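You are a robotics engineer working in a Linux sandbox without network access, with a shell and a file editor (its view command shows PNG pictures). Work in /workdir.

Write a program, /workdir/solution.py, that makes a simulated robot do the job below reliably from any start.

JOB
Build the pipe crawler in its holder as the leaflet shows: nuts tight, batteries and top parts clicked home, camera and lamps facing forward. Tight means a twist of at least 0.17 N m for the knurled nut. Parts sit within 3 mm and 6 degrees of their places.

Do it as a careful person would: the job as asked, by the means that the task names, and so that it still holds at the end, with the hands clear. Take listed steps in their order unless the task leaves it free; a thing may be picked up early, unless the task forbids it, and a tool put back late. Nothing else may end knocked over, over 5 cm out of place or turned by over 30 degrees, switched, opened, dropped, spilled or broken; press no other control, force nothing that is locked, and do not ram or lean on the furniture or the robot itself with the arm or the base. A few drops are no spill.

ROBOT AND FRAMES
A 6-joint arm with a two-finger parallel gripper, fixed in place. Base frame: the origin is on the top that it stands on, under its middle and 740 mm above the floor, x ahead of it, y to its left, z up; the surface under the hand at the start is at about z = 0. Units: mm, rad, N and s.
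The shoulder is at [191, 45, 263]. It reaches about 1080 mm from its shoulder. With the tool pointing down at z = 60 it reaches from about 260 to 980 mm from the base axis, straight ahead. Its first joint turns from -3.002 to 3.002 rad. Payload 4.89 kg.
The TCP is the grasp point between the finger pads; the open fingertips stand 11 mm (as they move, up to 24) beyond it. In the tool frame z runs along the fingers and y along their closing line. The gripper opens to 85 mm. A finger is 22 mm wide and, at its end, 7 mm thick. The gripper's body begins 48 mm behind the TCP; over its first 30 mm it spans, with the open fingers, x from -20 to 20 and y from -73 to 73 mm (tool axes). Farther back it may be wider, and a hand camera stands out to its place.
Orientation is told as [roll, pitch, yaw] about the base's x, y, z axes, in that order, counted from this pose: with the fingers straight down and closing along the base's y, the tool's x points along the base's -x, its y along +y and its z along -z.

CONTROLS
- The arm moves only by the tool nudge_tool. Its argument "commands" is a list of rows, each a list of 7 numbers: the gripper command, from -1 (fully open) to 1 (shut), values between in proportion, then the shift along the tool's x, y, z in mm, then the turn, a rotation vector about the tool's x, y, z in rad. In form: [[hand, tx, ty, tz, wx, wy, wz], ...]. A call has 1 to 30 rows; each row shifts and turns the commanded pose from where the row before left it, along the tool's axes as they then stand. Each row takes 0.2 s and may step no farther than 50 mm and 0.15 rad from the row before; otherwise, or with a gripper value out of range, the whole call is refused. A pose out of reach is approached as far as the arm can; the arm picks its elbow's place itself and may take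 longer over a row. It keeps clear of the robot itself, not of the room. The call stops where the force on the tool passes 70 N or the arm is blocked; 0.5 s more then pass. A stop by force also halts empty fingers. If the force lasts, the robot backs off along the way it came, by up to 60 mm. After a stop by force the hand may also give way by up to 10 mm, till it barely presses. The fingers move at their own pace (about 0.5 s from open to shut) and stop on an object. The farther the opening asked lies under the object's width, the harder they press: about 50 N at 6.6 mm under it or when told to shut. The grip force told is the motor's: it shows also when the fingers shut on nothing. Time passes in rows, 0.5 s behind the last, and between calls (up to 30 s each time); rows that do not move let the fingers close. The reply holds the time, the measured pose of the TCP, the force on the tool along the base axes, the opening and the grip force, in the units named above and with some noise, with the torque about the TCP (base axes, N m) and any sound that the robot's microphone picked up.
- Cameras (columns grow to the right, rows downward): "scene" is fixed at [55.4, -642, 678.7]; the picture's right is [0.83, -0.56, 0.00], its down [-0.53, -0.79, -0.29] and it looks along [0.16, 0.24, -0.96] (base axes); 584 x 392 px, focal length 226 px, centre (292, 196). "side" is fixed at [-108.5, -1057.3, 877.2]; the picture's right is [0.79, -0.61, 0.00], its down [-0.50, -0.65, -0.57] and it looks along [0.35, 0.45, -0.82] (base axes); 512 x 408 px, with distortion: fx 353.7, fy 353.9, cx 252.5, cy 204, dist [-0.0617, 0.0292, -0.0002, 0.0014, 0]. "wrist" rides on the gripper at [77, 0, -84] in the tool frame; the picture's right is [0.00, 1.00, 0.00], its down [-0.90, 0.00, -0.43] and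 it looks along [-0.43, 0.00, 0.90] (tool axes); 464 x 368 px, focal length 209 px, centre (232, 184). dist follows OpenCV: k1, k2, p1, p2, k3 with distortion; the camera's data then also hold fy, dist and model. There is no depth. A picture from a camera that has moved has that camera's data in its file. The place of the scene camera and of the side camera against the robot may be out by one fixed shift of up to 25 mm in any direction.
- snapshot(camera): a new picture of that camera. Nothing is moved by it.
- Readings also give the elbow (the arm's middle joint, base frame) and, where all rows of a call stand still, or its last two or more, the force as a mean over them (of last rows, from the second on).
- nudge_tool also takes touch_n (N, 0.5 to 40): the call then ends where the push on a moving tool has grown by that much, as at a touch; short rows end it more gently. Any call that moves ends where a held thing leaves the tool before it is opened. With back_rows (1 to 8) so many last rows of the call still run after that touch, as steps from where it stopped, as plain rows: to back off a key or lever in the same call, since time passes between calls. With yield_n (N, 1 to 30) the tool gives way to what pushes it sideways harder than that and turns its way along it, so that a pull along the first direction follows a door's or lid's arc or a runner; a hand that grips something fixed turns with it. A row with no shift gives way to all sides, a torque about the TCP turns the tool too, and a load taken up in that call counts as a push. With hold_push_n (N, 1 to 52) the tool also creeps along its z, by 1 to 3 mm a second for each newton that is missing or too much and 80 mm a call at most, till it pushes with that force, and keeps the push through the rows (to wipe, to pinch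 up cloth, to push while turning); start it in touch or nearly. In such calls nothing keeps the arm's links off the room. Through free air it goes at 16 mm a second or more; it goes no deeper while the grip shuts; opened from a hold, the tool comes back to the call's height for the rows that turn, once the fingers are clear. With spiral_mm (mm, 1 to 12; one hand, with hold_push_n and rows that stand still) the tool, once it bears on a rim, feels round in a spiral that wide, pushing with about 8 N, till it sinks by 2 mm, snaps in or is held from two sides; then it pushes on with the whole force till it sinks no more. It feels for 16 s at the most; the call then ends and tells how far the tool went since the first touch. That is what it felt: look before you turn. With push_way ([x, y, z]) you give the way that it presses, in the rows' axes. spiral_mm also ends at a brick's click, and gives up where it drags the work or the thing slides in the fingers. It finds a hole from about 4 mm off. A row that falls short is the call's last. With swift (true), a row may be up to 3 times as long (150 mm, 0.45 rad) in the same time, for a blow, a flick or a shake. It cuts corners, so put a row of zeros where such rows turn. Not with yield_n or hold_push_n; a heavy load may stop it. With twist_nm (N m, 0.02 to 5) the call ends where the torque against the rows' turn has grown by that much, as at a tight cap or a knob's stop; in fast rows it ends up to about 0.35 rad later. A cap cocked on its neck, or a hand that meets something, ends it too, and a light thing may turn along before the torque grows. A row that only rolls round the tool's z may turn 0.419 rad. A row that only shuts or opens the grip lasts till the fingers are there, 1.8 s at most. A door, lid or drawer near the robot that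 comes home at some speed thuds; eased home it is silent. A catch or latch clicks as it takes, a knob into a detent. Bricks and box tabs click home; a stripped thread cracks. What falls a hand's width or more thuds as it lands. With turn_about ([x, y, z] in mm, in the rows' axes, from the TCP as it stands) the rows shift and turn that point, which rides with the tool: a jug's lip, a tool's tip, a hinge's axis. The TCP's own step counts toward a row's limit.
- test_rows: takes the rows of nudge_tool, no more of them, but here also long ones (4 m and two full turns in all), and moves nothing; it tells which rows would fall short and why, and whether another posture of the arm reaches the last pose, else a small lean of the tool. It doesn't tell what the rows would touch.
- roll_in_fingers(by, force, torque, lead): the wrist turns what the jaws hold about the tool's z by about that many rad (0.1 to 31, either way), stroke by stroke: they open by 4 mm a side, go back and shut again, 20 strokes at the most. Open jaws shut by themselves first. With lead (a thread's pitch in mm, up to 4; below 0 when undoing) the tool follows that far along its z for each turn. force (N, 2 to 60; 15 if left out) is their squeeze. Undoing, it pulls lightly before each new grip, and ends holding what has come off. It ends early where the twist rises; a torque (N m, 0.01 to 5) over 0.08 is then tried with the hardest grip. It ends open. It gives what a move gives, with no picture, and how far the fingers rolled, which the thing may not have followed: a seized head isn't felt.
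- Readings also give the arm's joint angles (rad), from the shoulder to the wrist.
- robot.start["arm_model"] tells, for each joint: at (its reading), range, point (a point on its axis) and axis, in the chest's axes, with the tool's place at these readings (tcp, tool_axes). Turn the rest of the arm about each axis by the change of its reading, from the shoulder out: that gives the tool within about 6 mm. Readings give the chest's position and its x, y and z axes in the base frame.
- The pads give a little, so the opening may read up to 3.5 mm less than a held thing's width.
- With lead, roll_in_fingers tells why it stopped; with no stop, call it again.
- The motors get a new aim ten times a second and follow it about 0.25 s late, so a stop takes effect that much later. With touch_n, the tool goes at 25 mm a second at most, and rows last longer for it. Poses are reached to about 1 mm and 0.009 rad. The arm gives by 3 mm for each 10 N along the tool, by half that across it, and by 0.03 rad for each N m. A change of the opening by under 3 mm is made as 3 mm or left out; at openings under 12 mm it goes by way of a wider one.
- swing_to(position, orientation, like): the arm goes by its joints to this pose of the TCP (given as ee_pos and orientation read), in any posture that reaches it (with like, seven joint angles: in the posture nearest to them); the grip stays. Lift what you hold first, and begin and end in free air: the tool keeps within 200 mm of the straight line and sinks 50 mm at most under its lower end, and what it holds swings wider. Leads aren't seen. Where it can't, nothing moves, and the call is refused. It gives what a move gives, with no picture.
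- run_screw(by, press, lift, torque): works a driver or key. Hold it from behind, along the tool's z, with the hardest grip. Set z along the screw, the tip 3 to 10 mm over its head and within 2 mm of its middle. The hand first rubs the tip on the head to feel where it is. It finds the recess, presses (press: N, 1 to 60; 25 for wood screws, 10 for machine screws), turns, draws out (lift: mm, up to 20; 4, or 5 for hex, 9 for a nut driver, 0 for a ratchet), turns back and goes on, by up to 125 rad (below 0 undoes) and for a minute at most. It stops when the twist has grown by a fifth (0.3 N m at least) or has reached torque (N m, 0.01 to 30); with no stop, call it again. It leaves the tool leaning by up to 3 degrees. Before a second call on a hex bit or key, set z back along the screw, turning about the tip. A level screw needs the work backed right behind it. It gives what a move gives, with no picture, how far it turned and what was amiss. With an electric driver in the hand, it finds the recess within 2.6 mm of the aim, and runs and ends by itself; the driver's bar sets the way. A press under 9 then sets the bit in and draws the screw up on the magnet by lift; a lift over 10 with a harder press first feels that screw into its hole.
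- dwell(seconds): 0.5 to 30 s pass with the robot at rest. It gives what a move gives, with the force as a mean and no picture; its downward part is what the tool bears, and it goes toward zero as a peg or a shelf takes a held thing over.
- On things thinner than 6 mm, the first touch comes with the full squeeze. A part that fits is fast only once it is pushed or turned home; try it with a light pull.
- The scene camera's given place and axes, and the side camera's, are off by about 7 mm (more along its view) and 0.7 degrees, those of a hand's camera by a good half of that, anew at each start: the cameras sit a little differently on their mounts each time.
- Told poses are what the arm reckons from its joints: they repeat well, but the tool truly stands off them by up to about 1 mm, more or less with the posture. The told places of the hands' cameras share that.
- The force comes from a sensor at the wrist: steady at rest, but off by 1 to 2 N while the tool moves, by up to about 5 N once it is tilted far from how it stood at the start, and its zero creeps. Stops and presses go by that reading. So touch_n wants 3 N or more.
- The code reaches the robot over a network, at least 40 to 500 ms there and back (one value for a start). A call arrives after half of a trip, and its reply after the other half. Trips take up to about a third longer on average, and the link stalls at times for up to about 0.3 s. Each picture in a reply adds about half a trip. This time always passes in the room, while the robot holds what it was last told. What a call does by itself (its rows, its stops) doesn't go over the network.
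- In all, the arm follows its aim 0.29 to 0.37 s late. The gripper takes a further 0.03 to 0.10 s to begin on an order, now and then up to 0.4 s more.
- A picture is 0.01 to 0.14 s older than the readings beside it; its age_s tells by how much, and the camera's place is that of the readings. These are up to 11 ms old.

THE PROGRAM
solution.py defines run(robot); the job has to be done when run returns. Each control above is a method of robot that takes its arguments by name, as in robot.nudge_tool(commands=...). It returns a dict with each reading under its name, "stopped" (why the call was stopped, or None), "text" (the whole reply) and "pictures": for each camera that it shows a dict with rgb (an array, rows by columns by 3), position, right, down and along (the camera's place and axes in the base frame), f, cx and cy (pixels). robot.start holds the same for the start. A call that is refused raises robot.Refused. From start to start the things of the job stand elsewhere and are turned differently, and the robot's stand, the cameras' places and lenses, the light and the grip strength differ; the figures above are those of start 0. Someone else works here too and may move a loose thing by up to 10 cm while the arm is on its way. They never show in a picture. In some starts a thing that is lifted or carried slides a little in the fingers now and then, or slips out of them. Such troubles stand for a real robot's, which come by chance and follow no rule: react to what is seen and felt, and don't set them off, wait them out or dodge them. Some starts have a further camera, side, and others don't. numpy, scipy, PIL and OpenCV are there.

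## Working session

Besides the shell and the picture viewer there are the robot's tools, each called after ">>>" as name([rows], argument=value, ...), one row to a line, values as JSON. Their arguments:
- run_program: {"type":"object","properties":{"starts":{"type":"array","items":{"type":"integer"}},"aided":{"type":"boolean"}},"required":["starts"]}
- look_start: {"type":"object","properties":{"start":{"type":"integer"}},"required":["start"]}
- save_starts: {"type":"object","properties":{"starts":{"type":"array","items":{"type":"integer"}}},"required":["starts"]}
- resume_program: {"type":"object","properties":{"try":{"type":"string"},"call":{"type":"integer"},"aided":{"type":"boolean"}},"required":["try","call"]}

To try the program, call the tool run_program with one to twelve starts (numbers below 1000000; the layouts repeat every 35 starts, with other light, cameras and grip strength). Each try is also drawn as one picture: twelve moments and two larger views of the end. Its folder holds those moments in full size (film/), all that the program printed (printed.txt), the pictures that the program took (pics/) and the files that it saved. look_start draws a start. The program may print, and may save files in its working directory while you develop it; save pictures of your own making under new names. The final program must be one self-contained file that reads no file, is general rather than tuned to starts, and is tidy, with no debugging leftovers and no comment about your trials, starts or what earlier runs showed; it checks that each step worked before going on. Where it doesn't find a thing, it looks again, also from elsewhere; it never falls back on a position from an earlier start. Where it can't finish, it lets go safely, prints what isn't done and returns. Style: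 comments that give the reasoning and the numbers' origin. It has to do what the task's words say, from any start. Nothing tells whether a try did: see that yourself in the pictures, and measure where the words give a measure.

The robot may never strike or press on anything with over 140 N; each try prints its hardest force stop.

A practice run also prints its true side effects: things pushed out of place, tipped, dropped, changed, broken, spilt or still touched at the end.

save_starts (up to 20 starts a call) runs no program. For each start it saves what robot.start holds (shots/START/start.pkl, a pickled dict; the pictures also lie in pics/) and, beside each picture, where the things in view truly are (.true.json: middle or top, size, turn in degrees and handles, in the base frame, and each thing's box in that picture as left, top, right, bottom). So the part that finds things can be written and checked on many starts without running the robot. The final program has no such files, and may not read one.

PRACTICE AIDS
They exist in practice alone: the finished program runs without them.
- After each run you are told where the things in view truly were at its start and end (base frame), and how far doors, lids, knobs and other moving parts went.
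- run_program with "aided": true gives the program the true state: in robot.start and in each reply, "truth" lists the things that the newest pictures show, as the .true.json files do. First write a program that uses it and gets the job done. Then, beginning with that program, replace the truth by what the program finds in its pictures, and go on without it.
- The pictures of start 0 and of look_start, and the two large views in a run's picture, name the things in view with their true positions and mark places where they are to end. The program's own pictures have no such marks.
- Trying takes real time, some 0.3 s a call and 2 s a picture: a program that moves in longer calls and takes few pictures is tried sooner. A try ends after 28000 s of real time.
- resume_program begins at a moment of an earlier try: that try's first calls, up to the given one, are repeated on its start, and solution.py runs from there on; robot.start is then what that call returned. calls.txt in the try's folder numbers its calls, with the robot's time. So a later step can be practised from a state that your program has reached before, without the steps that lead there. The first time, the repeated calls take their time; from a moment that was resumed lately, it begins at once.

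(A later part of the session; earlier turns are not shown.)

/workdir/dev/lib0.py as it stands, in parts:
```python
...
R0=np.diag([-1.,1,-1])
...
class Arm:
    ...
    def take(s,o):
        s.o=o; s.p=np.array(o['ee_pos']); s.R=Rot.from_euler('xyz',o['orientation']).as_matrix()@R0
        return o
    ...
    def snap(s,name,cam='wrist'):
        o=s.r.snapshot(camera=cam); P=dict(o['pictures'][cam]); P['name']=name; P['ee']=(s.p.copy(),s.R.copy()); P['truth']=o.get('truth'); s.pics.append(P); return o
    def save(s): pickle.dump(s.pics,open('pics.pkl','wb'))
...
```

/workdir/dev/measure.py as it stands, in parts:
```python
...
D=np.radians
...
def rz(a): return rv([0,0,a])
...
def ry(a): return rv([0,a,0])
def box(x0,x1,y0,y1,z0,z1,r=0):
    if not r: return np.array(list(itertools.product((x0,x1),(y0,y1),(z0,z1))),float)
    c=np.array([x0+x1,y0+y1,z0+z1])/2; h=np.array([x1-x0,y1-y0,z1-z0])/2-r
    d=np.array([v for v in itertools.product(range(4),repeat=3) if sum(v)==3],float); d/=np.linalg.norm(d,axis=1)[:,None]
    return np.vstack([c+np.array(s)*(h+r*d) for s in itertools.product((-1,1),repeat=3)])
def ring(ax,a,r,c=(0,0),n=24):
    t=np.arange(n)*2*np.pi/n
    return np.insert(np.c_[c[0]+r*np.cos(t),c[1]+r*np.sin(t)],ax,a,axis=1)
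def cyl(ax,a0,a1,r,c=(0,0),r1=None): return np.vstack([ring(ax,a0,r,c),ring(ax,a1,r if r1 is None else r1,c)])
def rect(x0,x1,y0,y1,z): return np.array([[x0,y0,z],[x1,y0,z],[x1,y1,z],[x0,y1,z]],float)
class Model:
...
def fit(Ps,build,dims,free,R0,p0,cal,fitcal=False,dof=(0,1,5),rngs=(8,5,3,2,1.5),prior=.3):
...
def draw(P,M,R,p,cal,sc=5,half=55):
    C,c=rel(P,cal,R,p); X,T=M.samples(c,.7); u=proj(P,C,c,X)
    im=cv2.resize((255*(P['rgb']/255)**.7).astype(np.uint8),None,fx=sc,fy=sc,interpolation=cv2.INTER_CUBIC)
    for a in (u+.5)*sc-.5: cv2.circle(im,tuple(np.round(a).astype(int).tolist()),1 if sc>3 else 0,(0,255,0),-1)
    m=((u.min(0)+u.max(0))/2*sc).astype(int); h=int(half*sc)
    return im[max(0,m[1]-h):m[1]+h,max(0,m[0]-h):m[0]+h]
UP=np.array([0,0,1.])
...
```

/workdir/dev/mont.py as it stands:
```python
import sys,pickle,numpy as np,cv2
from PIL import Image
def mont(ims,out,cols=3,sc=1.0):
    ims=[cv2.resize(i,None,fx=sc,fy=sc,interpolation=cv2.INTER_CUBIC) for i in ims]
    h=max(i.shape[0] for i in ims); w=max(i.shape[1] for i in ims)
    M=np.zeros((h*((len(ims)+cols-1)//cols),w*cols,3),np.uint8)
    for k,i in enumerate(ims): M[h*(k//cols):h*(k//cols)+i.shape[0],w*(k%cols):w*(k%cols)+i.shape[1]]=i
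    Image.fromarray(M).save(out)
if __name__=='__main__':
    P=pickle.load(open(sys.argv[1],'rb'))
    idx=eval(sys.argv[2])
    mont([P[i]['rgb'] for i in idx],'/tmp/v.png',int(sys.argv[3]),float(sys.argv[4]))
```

View /tmp/v.png

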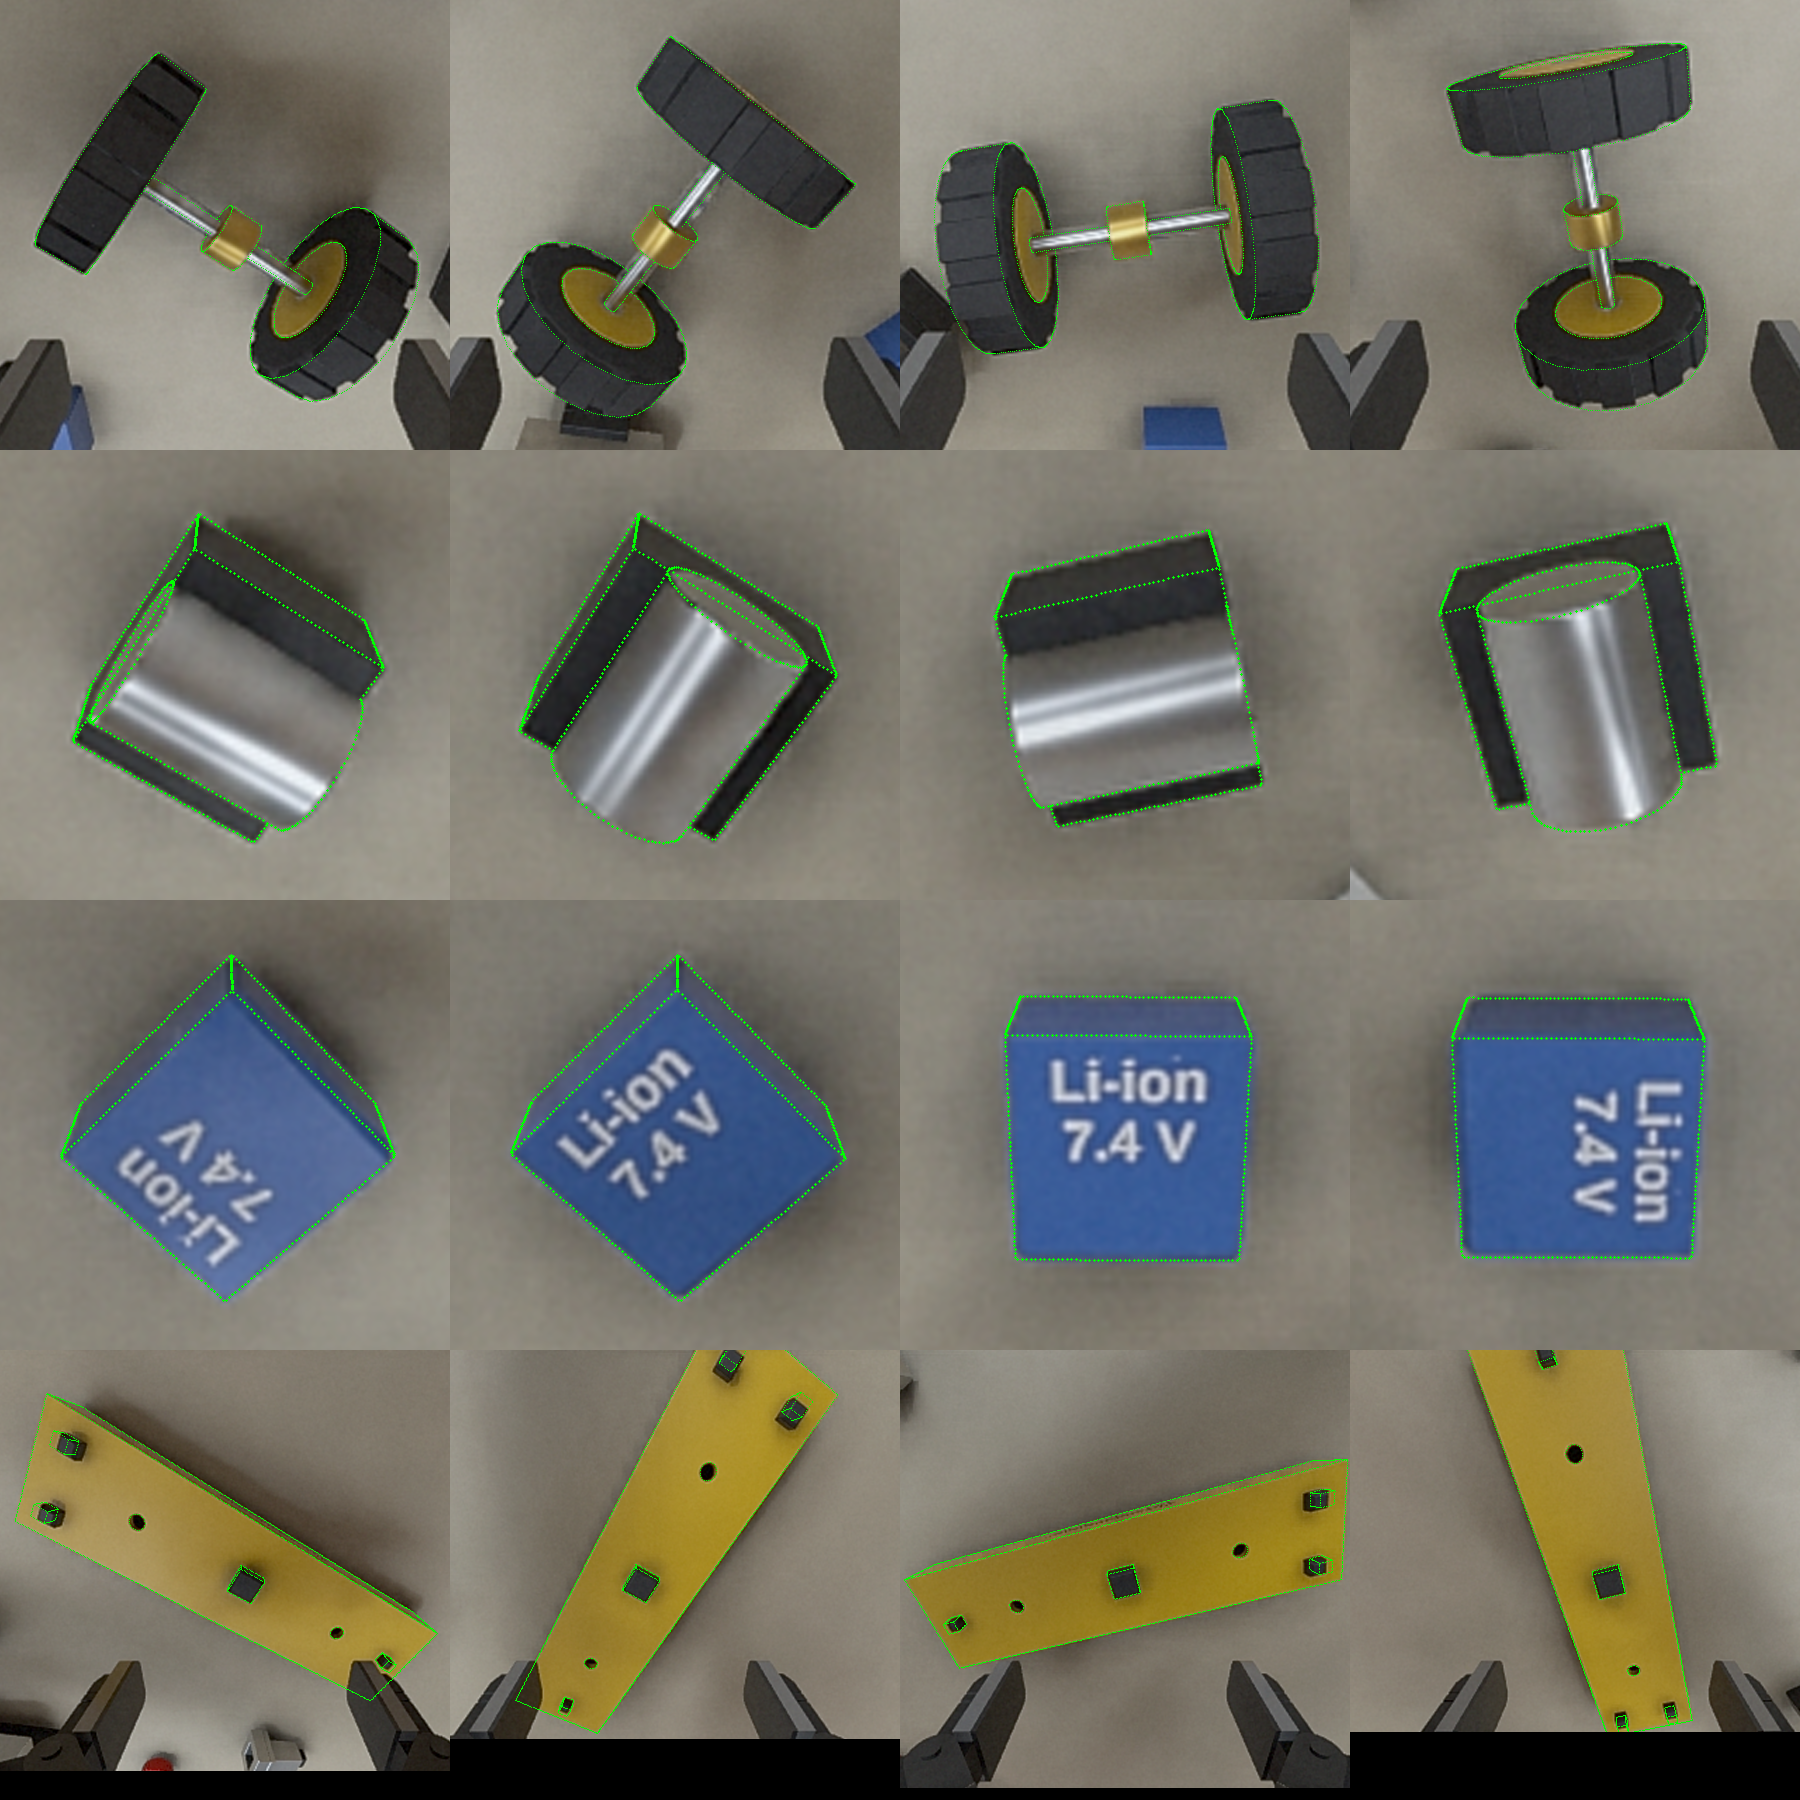

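View /tmp/v1.png

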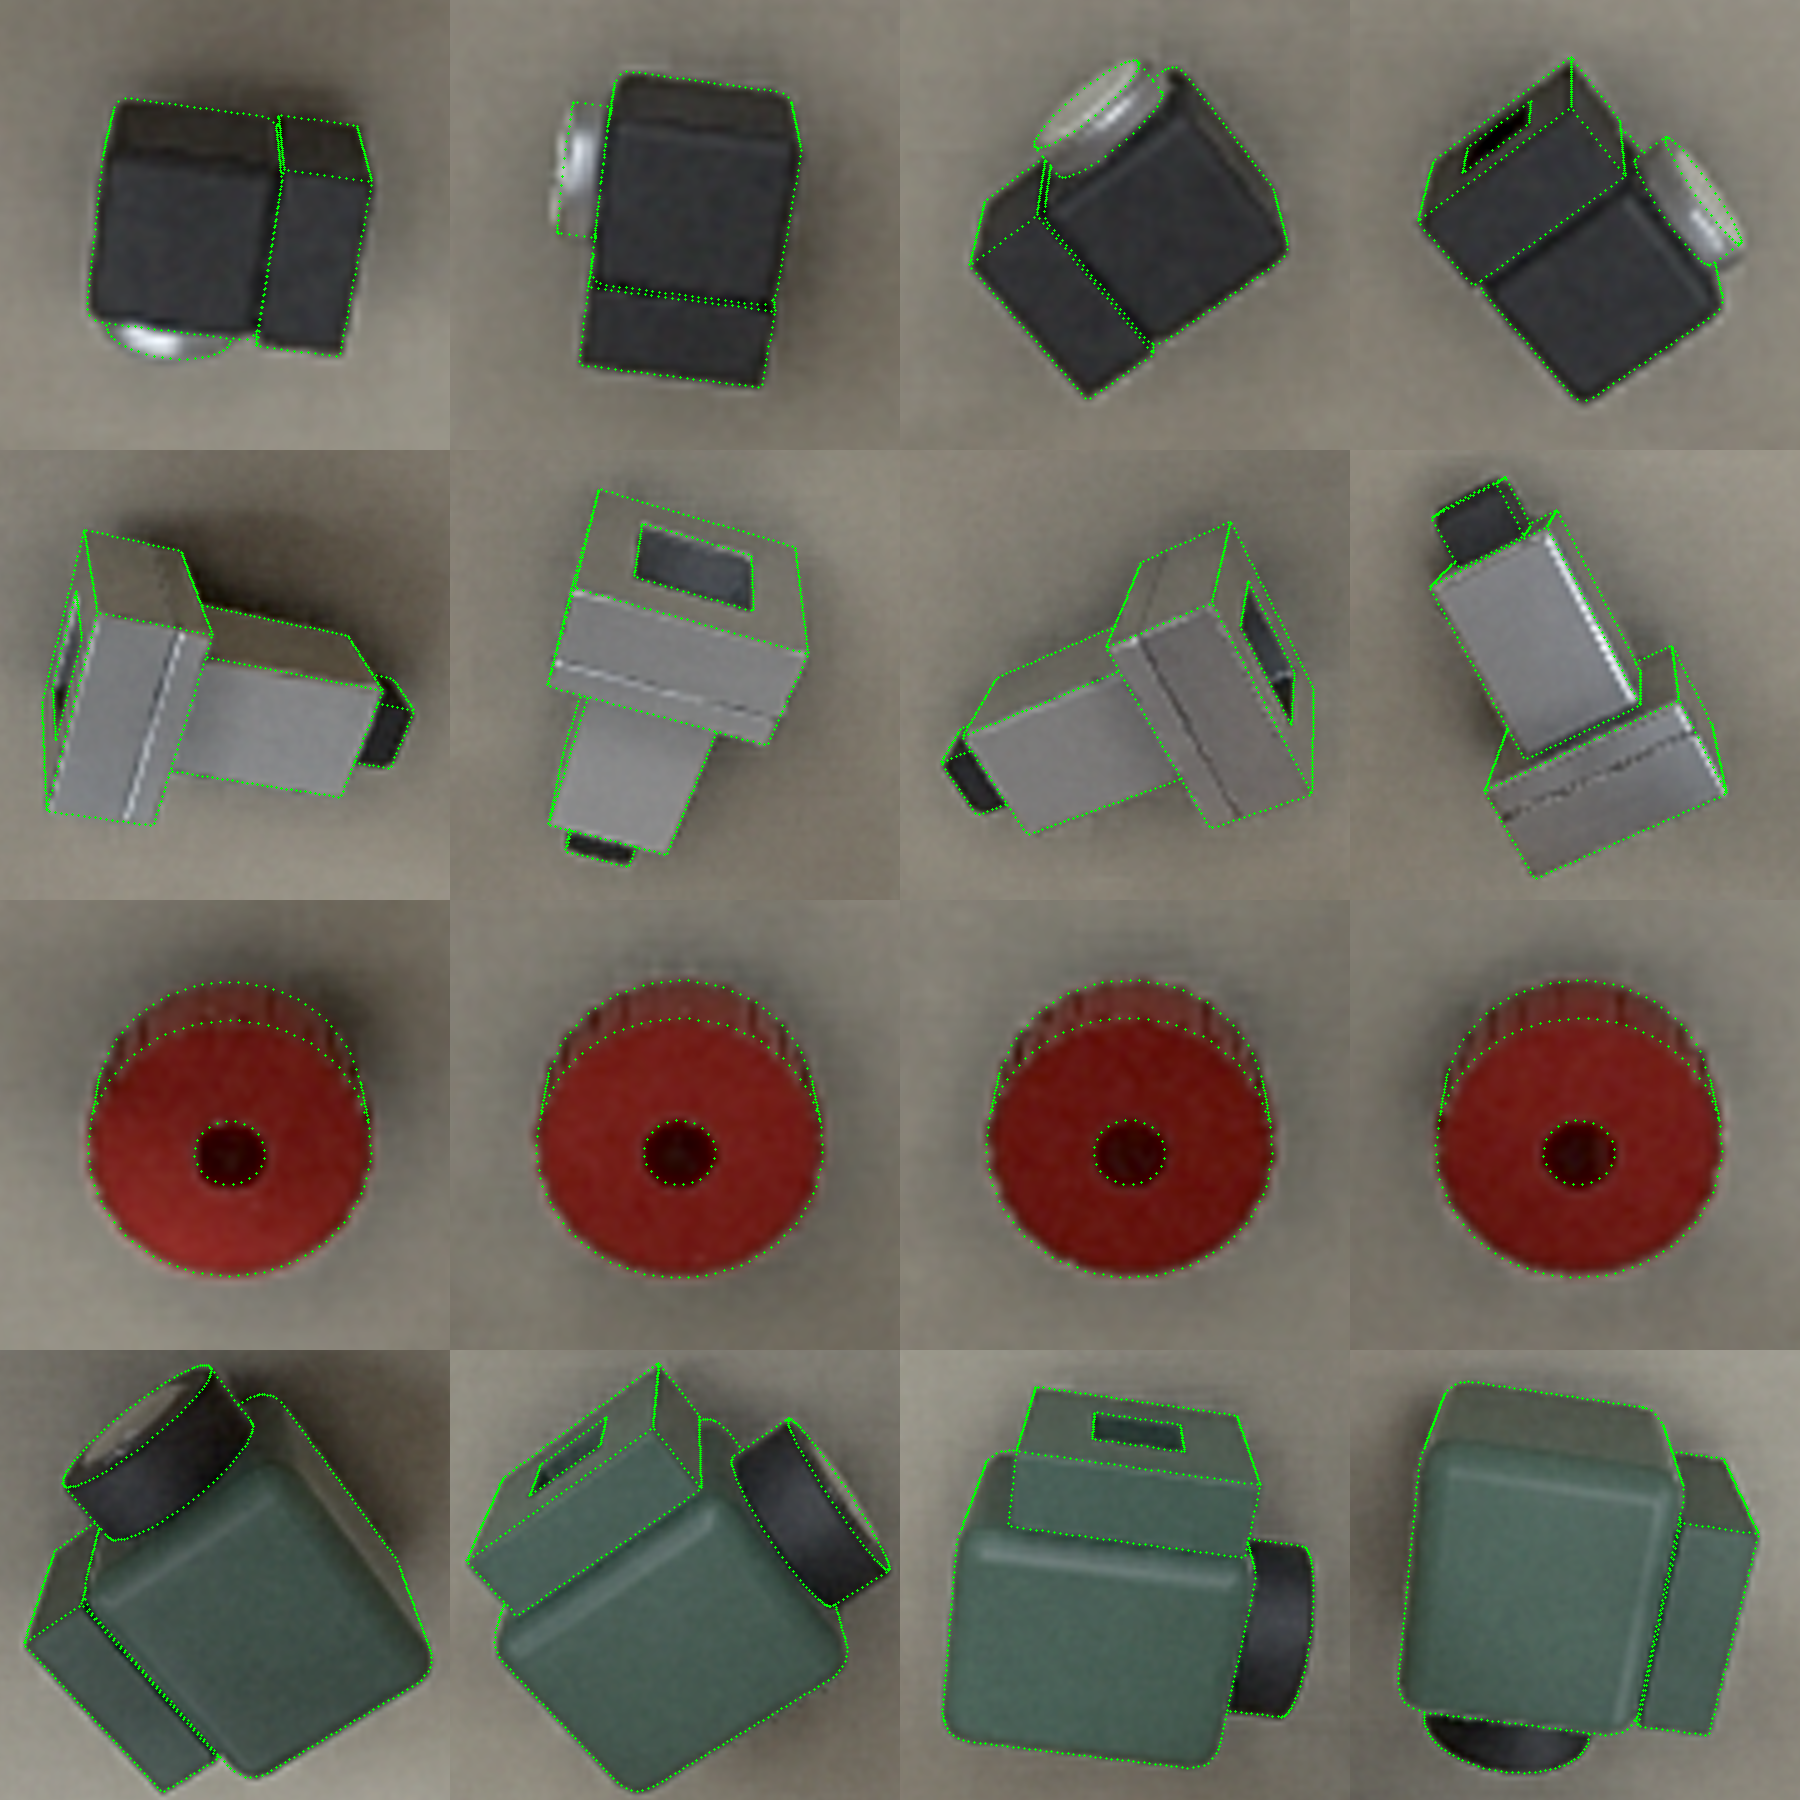

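```bash
cd /workdir/dev; cat > m3.py <<'E'
from measure import *
PP=pickle.load(open('/workdir/runs/004_start0/pics.pkl','rb'))
cal=np.array([-0.2517,0.301,-2.8082,0.003,0.0093,-0.0034])
out=[]
def go(k,build,d,R0,c,cm,free=None,dof=(0,1,5),Ps=None,show=(0,2,3,5),half=45):
    Ps=Ps or PP[7*k:7*k+7]
    R,p,d,_=fit(Ps,build,d,list(d) if free is None else free,R0,np.array(c)-R0@np.array(cm),cal,dof=dof,rngs=(5,4,3,2,1.5))
    out.extend(draw(Ps[i],build(**d),R,p,cal,225/half,half) for i in show)
def cover(L,W,h,cp,ch,sp,sh,lx,ly,axx,hc,hr): return Model([box(-L,L,-W,W,0,h),box(-cp,cp,-cp,cp,h,ch),box(axx-sp,axx+sp,-sp,sp,h,sh)]+[box(lx-sp,lx+sp,s*ly-sp,s*ly+sp,h,sh) for s in(-1,1)],[(ring(2,h,hr,(s*hc,0)),UP) for s in(-1,1)])
go(5,cover,dict(L=110,W=29,h=28,cp=7,ch=34.5,sp=4,sh=34.5,lx=94,ly=17,axx=-94,hc=60,hr=3.8),rz(D(70)),[441,-756.5,0],[0,0,0],half=160)
def ant(b,bh,cr,ch,r0,r1,h): return Model([box(-b,b,-b,b,0,bh),cyl(2,bh,ch,cr),cyl(2,ch,h,r0,r1=r1)],[(rect(-4.5,4.5,-4.5,4.5,0),-UP)])
go(9,ant,dict(b=11,bh=9,cr=11,ch=14,r0=6,r1=5,h=56),rz(D(138))@ry(D(98)),[80,-964,8],[0,0,28],half=30,dof=(0,1,2,5),show=(0,3,5,6))
out+= [cv2.resize(PP[i]['rgb'][y:y+90,x:x+90],None,fx=5,fy=5,interpolation=cv2.INTER_CUBIC) for i,x,y in((0,370,170),(11,60,90),(7,300,150),(9,150,230))]
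mont(out,'/tmp/v.png',4)
E
time python3 m3.py
```

```text
p [ 441.01 -756.56    0.  ] eul [ 0.    0.   -0.16] med 0.195 {'L': 109.73, 'W': 28.94, 'h': 27.6, 'cp': 6.8, 'ch': 33.93, 'sp': 3.81, 'sh': 34.02, 'lx': 93.95, 'ly': 16.02, 'axx': -93.21, 'hc': 59.98, 'hr': 3.72} 
p [  99.24 -983.1    12.94] eul [0.   0.   0.01] med 0.199 {'b': 10.85, 'bh': 8.9, 'cr': 10.58, 'ch': 13.58, 'r0': 5.97, 'r1': 4.85, 'h': 55.37} 
real	0m11.974s
user	0m10.242s
sys	0m1.141s
```

View /tmp/v.png

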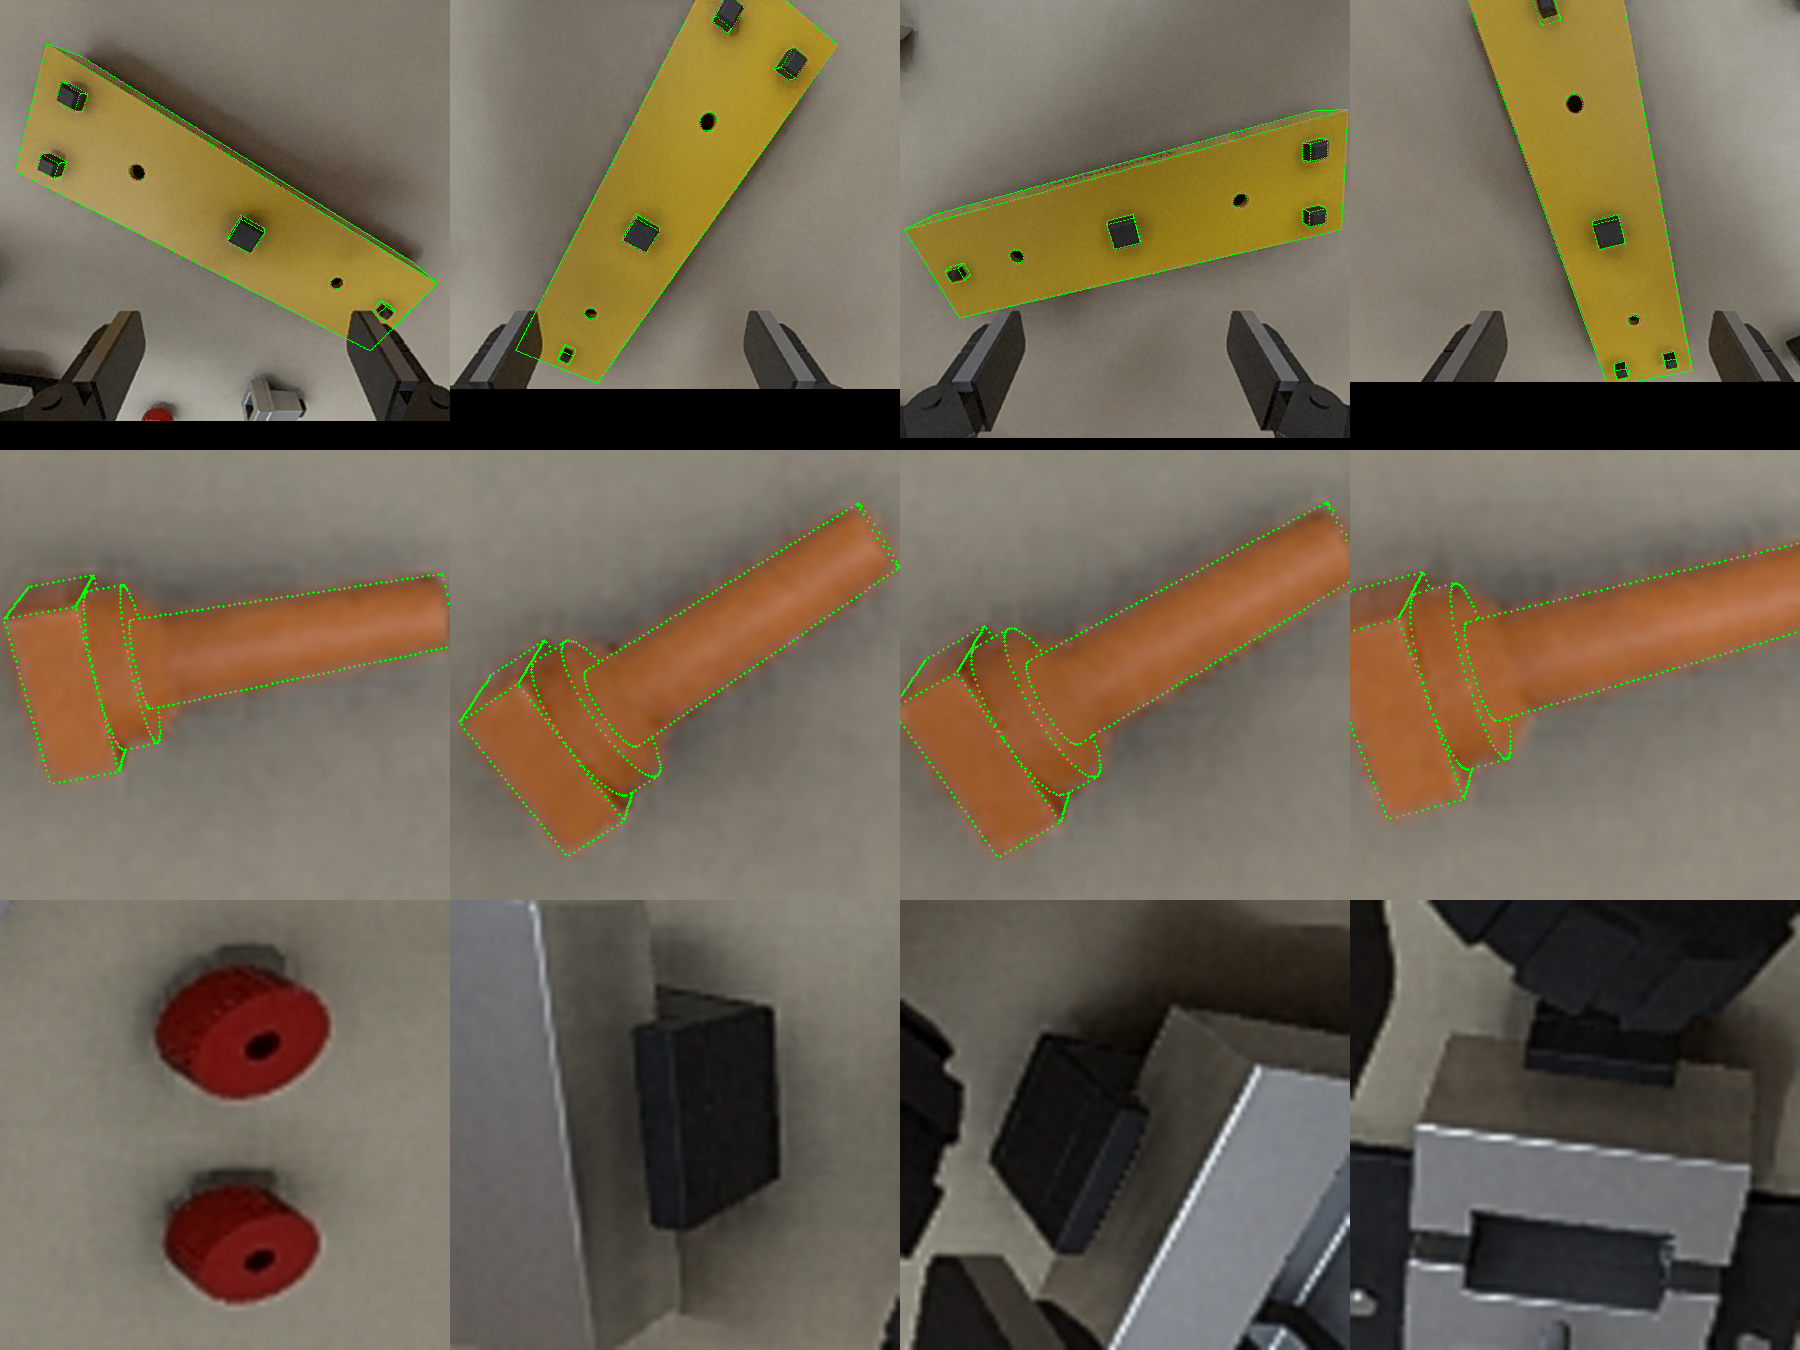

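```bash
cd /workdir/dev; sed -i 's/axx=-94/axx=-91.5/; s/ly=17/ly=16/' m3.py; python3 m3.py | head -1
cd /workdir; cat dev/lib0.py > solution.py; cat >> solution.py <<'E'
def tip(g): return 11+np.sqrt(57.5**2-(g/2-5.5)**2)-44
def run(robot):
    A=Arm(robot)
    def show(tag):
        o=A.o; print(tag,{k:v for k,v in o.items() if k not in('text','truth','pictures','chest position','chest axes','elbow','joint angles',"joints allow a turn about the tool's z of")})
    def call(rows,**k): A.take(robot.nudge_tool(commands=[[A.hand,*map(float,r)] for r in rows],**k))
    def gap(g): A.hand=float(1-g/42.5); call([[0]*6]); show(f'gap {g}')
    t0=time.time()
    for i in range(3): call([[0]*6]); show('zero')
    for d in (.2,.2,.2,-.2,-.2,-.2,1,-1): call([[d,0,0,0,0,0]]); show(f'x {d}')
    for d in (.003,.003,-.003,-.003): call([[0,0,0,d,0,0]]); show(f'rx {d}')
    print('real',time.time()-t0)
    for i in range(4): A.go([100,-480,100],rz(D(-60))@R0)
    for g in (85,70,58,45,36,24,16,0):
        gap(g); A.snap('gap%.1f'%A.o['finger_gap'])
    print('real',time.time()-t0)
    for g in (0,24,45,58,85):
        gap(g); A.go([100,-480,tip(g)+5],rz(D(-60))@R0); call([[0,0,.5,0,0,0]]*20,touch_n=4); show('touch %.1f'%tip(g)); A.go([100,-480,40])
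    A.go([100,-480,150])
    # axle
    a=D(-25.5); c=np.array([282.14,-313.66,33]); yv=rz(a)@[0,1,0]
    R=rz(a)@R0; p=c+40*yv; p[2]=33+9+tip(16)
    gap(36); A.go(p+[0,0,80],R); A.go(p+[0,0,10],R); A.go(p,R); A.go(p,R); gap(0); off=A.R.T@(c-A.p); print(off); A.snap('axle in hand'); A.go(p+[0,0,80],R); call([[0]*6]*3); show('lifted')
    R=rz(D(-90))@R0; c=np.array([269.54,-518.96+79,40]); p=c-R@off
    A.go(p+[0,0,80],R); A.go(p+[0,0,12],R); A.go(p+[0,0,12],R); A.snap('axle over')
    call([[0,0,1,0,0,0]]*20,touch_n=4); show('touch'); print('axle z',(A.p+A.R@off)); gap(30); A.go(p+[0,0,70],R); A.snap('axle in')
    # motor
    a=D(-112.33); c=np.array([404.08,-202.78,0]); R=rz(a+D(90))@R0; p=c+[0,0,19+tip(34)]
    gap(50); A.go(p+[0,0,90],R); A.go(p+[0,0,10],R); A.go(p,R); A.go(p,R); gap(0); off=A.R.T@(c-A.p); print(off); A.snap('motor in hand'); A.go(p+[0,0,100],R); call([[0]*6]*3); show('lifted')
    R=R0; c=np.array([269.54,-518.96,44]); p=c-R@off
    A.go(p+[0,0,60],R); A.go(p+[0,0,4],R); A.go(p+[0,0,4],R); A.snap('motor over')
    call([[0,0,1,0,0,0]]*25,touch_n=4); show('touch'); print('motor z',(A.p+A.R@off)); gap(44); A.go(p+[0,0,40],R); A.snap('motor in')
    gap(85)
    A.go([300,-520,330],R0)
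    A.go([400,-600,380],rz(D(-10))@R0)
    A.go([400,-600,380],rz(D(-10))@ry(D(-1))@R0)
    A.go([350,-650,380],rz(D(-170))@R0)
    A.go([350,-650,420],rz(D(-170))@ry(D(-70))@R0); A.snap('up')
    A.go([350,-650,450],rz(D(-170))@ry(D(-100))@R0); A.snap('up')
    print('real',time.time()-t0)
    A.save()
E
```

```text
p [ 441.01 -756.56    0.  ] eul [ 0.    0.   -0.16] med 0.195 {'L': 109.73, 'W': 28.94, 'h': 27.59, 'cp': 6.8, 'ch': 33.88, 'sp': 3.8, 'sh': 34.01, 'lx': 93.95, 'ly': 16.02, 'axx': -93.21, 'hc': 59.99, 'hr': 3.72} 
```

>>> run_program(starts=[0], aided=true)

```text
start 0: the program ran to its end; ended at 156 s after 99 calls; force stops 0; side effects: none; picture: runs/005_start0/film.png
truly, at the start (base frame, mm): wheel axle middle [282.0, -315.0, 33.0], turned -26.0 degrees; wheel axle middle [280.0, -129.0, 33.0], turned -43.0 degrees; gear motor middle [404.0, -204.0, 19.0], turned -112.0 degrees; crawler cover middle [442.0, -757.0, 18.0], turned 70.0 degrees; battery pack middle [162.0, -249.0, 12.0], turned 12.0 degrees; knurled nut middle [256.0, -716.0, 8.0], turned -70.0 degrees; battery pack middle [398.0, -365.0, 12.0], turned -35.0 degrees; knurled nut middle [206.0, -747.0, 8.0], turned 58.0 degrees; camera mast middle [296.0, -809.0, 12.0], turned -97.0 degrees; camera head middle [186.0, -633.0, 16.0], turned 47.0 degrees; head lamp middle [391.0, -500.0, 10.0], turned -178.0 degrees; head lamp middle [376.0, -590.0, 10.0], turned 89.0 degrees; stub antenna middle [80.0, -965.0, 8.0], turned 138.0 degrees; crawler hull middle [270.0, -520.0, 52.0], turned -90.0 degrees; crawler leaflet middle [565.0, -300.0, 133.0], turned -88.0 degrees
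truly, at the end (base frame, mm): wheel axle middle [270.0, -440.0, 38.0], turned -90.0 degrees; wheel axle middle [280.0, -129.0, 33.0], turned -43.0 degrees; gear motor middle [270.0, -520.0, 46.0], turned -90.0 degrees; crawler cover middle [442.0, -757.0, 18.0], turned 70.0 degrees; battery pack middle [162.0, -249.0, 12.0], turned 12.0 degrees; knurled nut middle [256.0, -716.0, 8.0], turned -70.0 degrees; battery pack middle [398.0, -365.0, 12.0], turned -35.0 degrees; knurled nut middle [206.0, -747.0, 8.0], turned 58.0 degrees; camera mast middle [296.0, -809.0, 12.0], turned -97.0 degrees; camera head middle [186.0, -633.0, 16.0], turned 47.0 degrees; head lamp middle [391.0, -500.0, 10.0], turned -178.0 degrees; head lamp middle [376.0, -590.0, 10.0], turned 89.0 degrees; stub antenna middle [80.0, -965.0, 8.0], turned 138.0 degrees; crawler hull middle [270.0, -520.0, 52.0], turned -90.0 degrees
0.95 -1.2 ] [-0.002 -0.009  0.002] [0.5, 0.5, -1.3] [-1.433, 0.386, 0.0, 1.946, 2.335, 1.564, -1.435] t 125.8
go [ 269.5 -519.6   90.1] err [0.17 0.85 0.1 ] [0.002 0.003 0.001] [0.2, -0.5, -0.9] [-1.428, 0.487, 0.0, 1.979, 2.466, 1.574, -1.429] t 127.3
go [ 269.5 -519.6   90.1] err [-0.53  0.35 -0.1 ] [0.002 0.005 0.001] [0.1, 0.0, -1.2] [-1.428, 0.489, 0.0, 1.979, 2.466, 1.576, -1.429] t 128.5
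touch {'stopped': "stopped in row 24: the force on the tool changed by as much as was asked; the commanded pose now lies on the row's line, as far along as the tool got", 't': 135.0, 'ee_pos': [269.9, -519.9, 69.1], 'orientation': [0.0, 0.003, 0.001], 'contact_force': [-0.1, 0.2, 0.5], 'moment': [-0.06, -0.05, 0.0], 'finger_gap': 33.9, 'finger_force': 49.4, 'stopped in row 24': "the force on the tool changed by as much as was asked; the commanded pose now lies on the row's line, as far along as the tool got"}
motor z [ 269.78029564 -519.2118999    27.00115216]
gap 44 {'stopped': None, 't': 136.4, 'ee_pos': [269.9, -519.9, 69.1], 'orientation': [0.0, 0.005, 0.001], 'contact_force': [0.1, 0.2, -0.1], 'mean force': [-0.04, 0.17, -0.14], 'moment': [-0.02, 0.0, 0.0], 'finger_gap': 44.5, 'finger_force': 0.0}
go [ 269.5 -519.6  126.1] err [-0.73  0.45  0.1 ] [-0.005 -0.004  0.002] [-0.2, -0.2, 0.1] [-1.431, 0.417, 0.0, 1.965, 2.386, 1.569, -1.433] t 137.9
gap 85 {'stopped': None, 't': 140.1, 'ee_pos': [268.9, -519.3, 126.2], 'orientation': [-0.003, -0.004, 0.002], 'contact_force': [0.0, -0.5, -0.3], 'mean force': [0.13, -0.3, -0.21], 'moment': [0.08, 0.0, -0.01], 'finger_gap': 85.1, 'finger_force': 0.0}
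go [ 300. -520.  330.] err [ 0.3 -0.1 -0.1] [ 0.003 -0.    -0.007] [-0.3, -0.4, -1.0] [-1.375, 0.192, 0.0, 1.658, 1.847, 1.571, -1.368] t 142.2
go [ 400. -600.  380.] err [-0.3 -0.3  0.2] [0.0003 0.002  0.0075] [0.0, 0.0, -0.3] [-1.251, 0.452, 0.0, 1.178, 1.628, 1.571, -1.084] t 144.1
go [ 400. -600.  380.] err [ 0.3 -0.9 -0.2] [-0.0006 -0.0035 -0.0015] [-0.1, -0.2, -0.4] [-1.257, 0.445, 0.0, 1.19, 1.646, 1.552, -1.08] t 145.3
go [ 350. -650.  380.] err [ 0.4  0.5 -0.5] [-0.0026 -0.0025 -0.0049] [-0.1, 0.5, -0.5] [-1.34, 0.506, 0.0, 1.098, 1.609, 1.569, 1.632] t 150.3
go [ 350. -650.  420.] err [ 0.5 -0.8  0.8] [0.0055 0.0023 0.0031] [3.6, 1.5, -2.6] [-1.04, 0.873, 0.0, 0.606, 0.71, 2.648, 2.395] t 153.2
go [ 350. -650.  450.] err [ -2.1   0.8 -16.7] [ 0.0493 -0.275   0.007 ] [4.3, 1.3, -3.2] [-1.025, 1.148, 0.0, 0.119, -0.017, 2.763, 2.875] t 155.5
real 102.19481873512268
```

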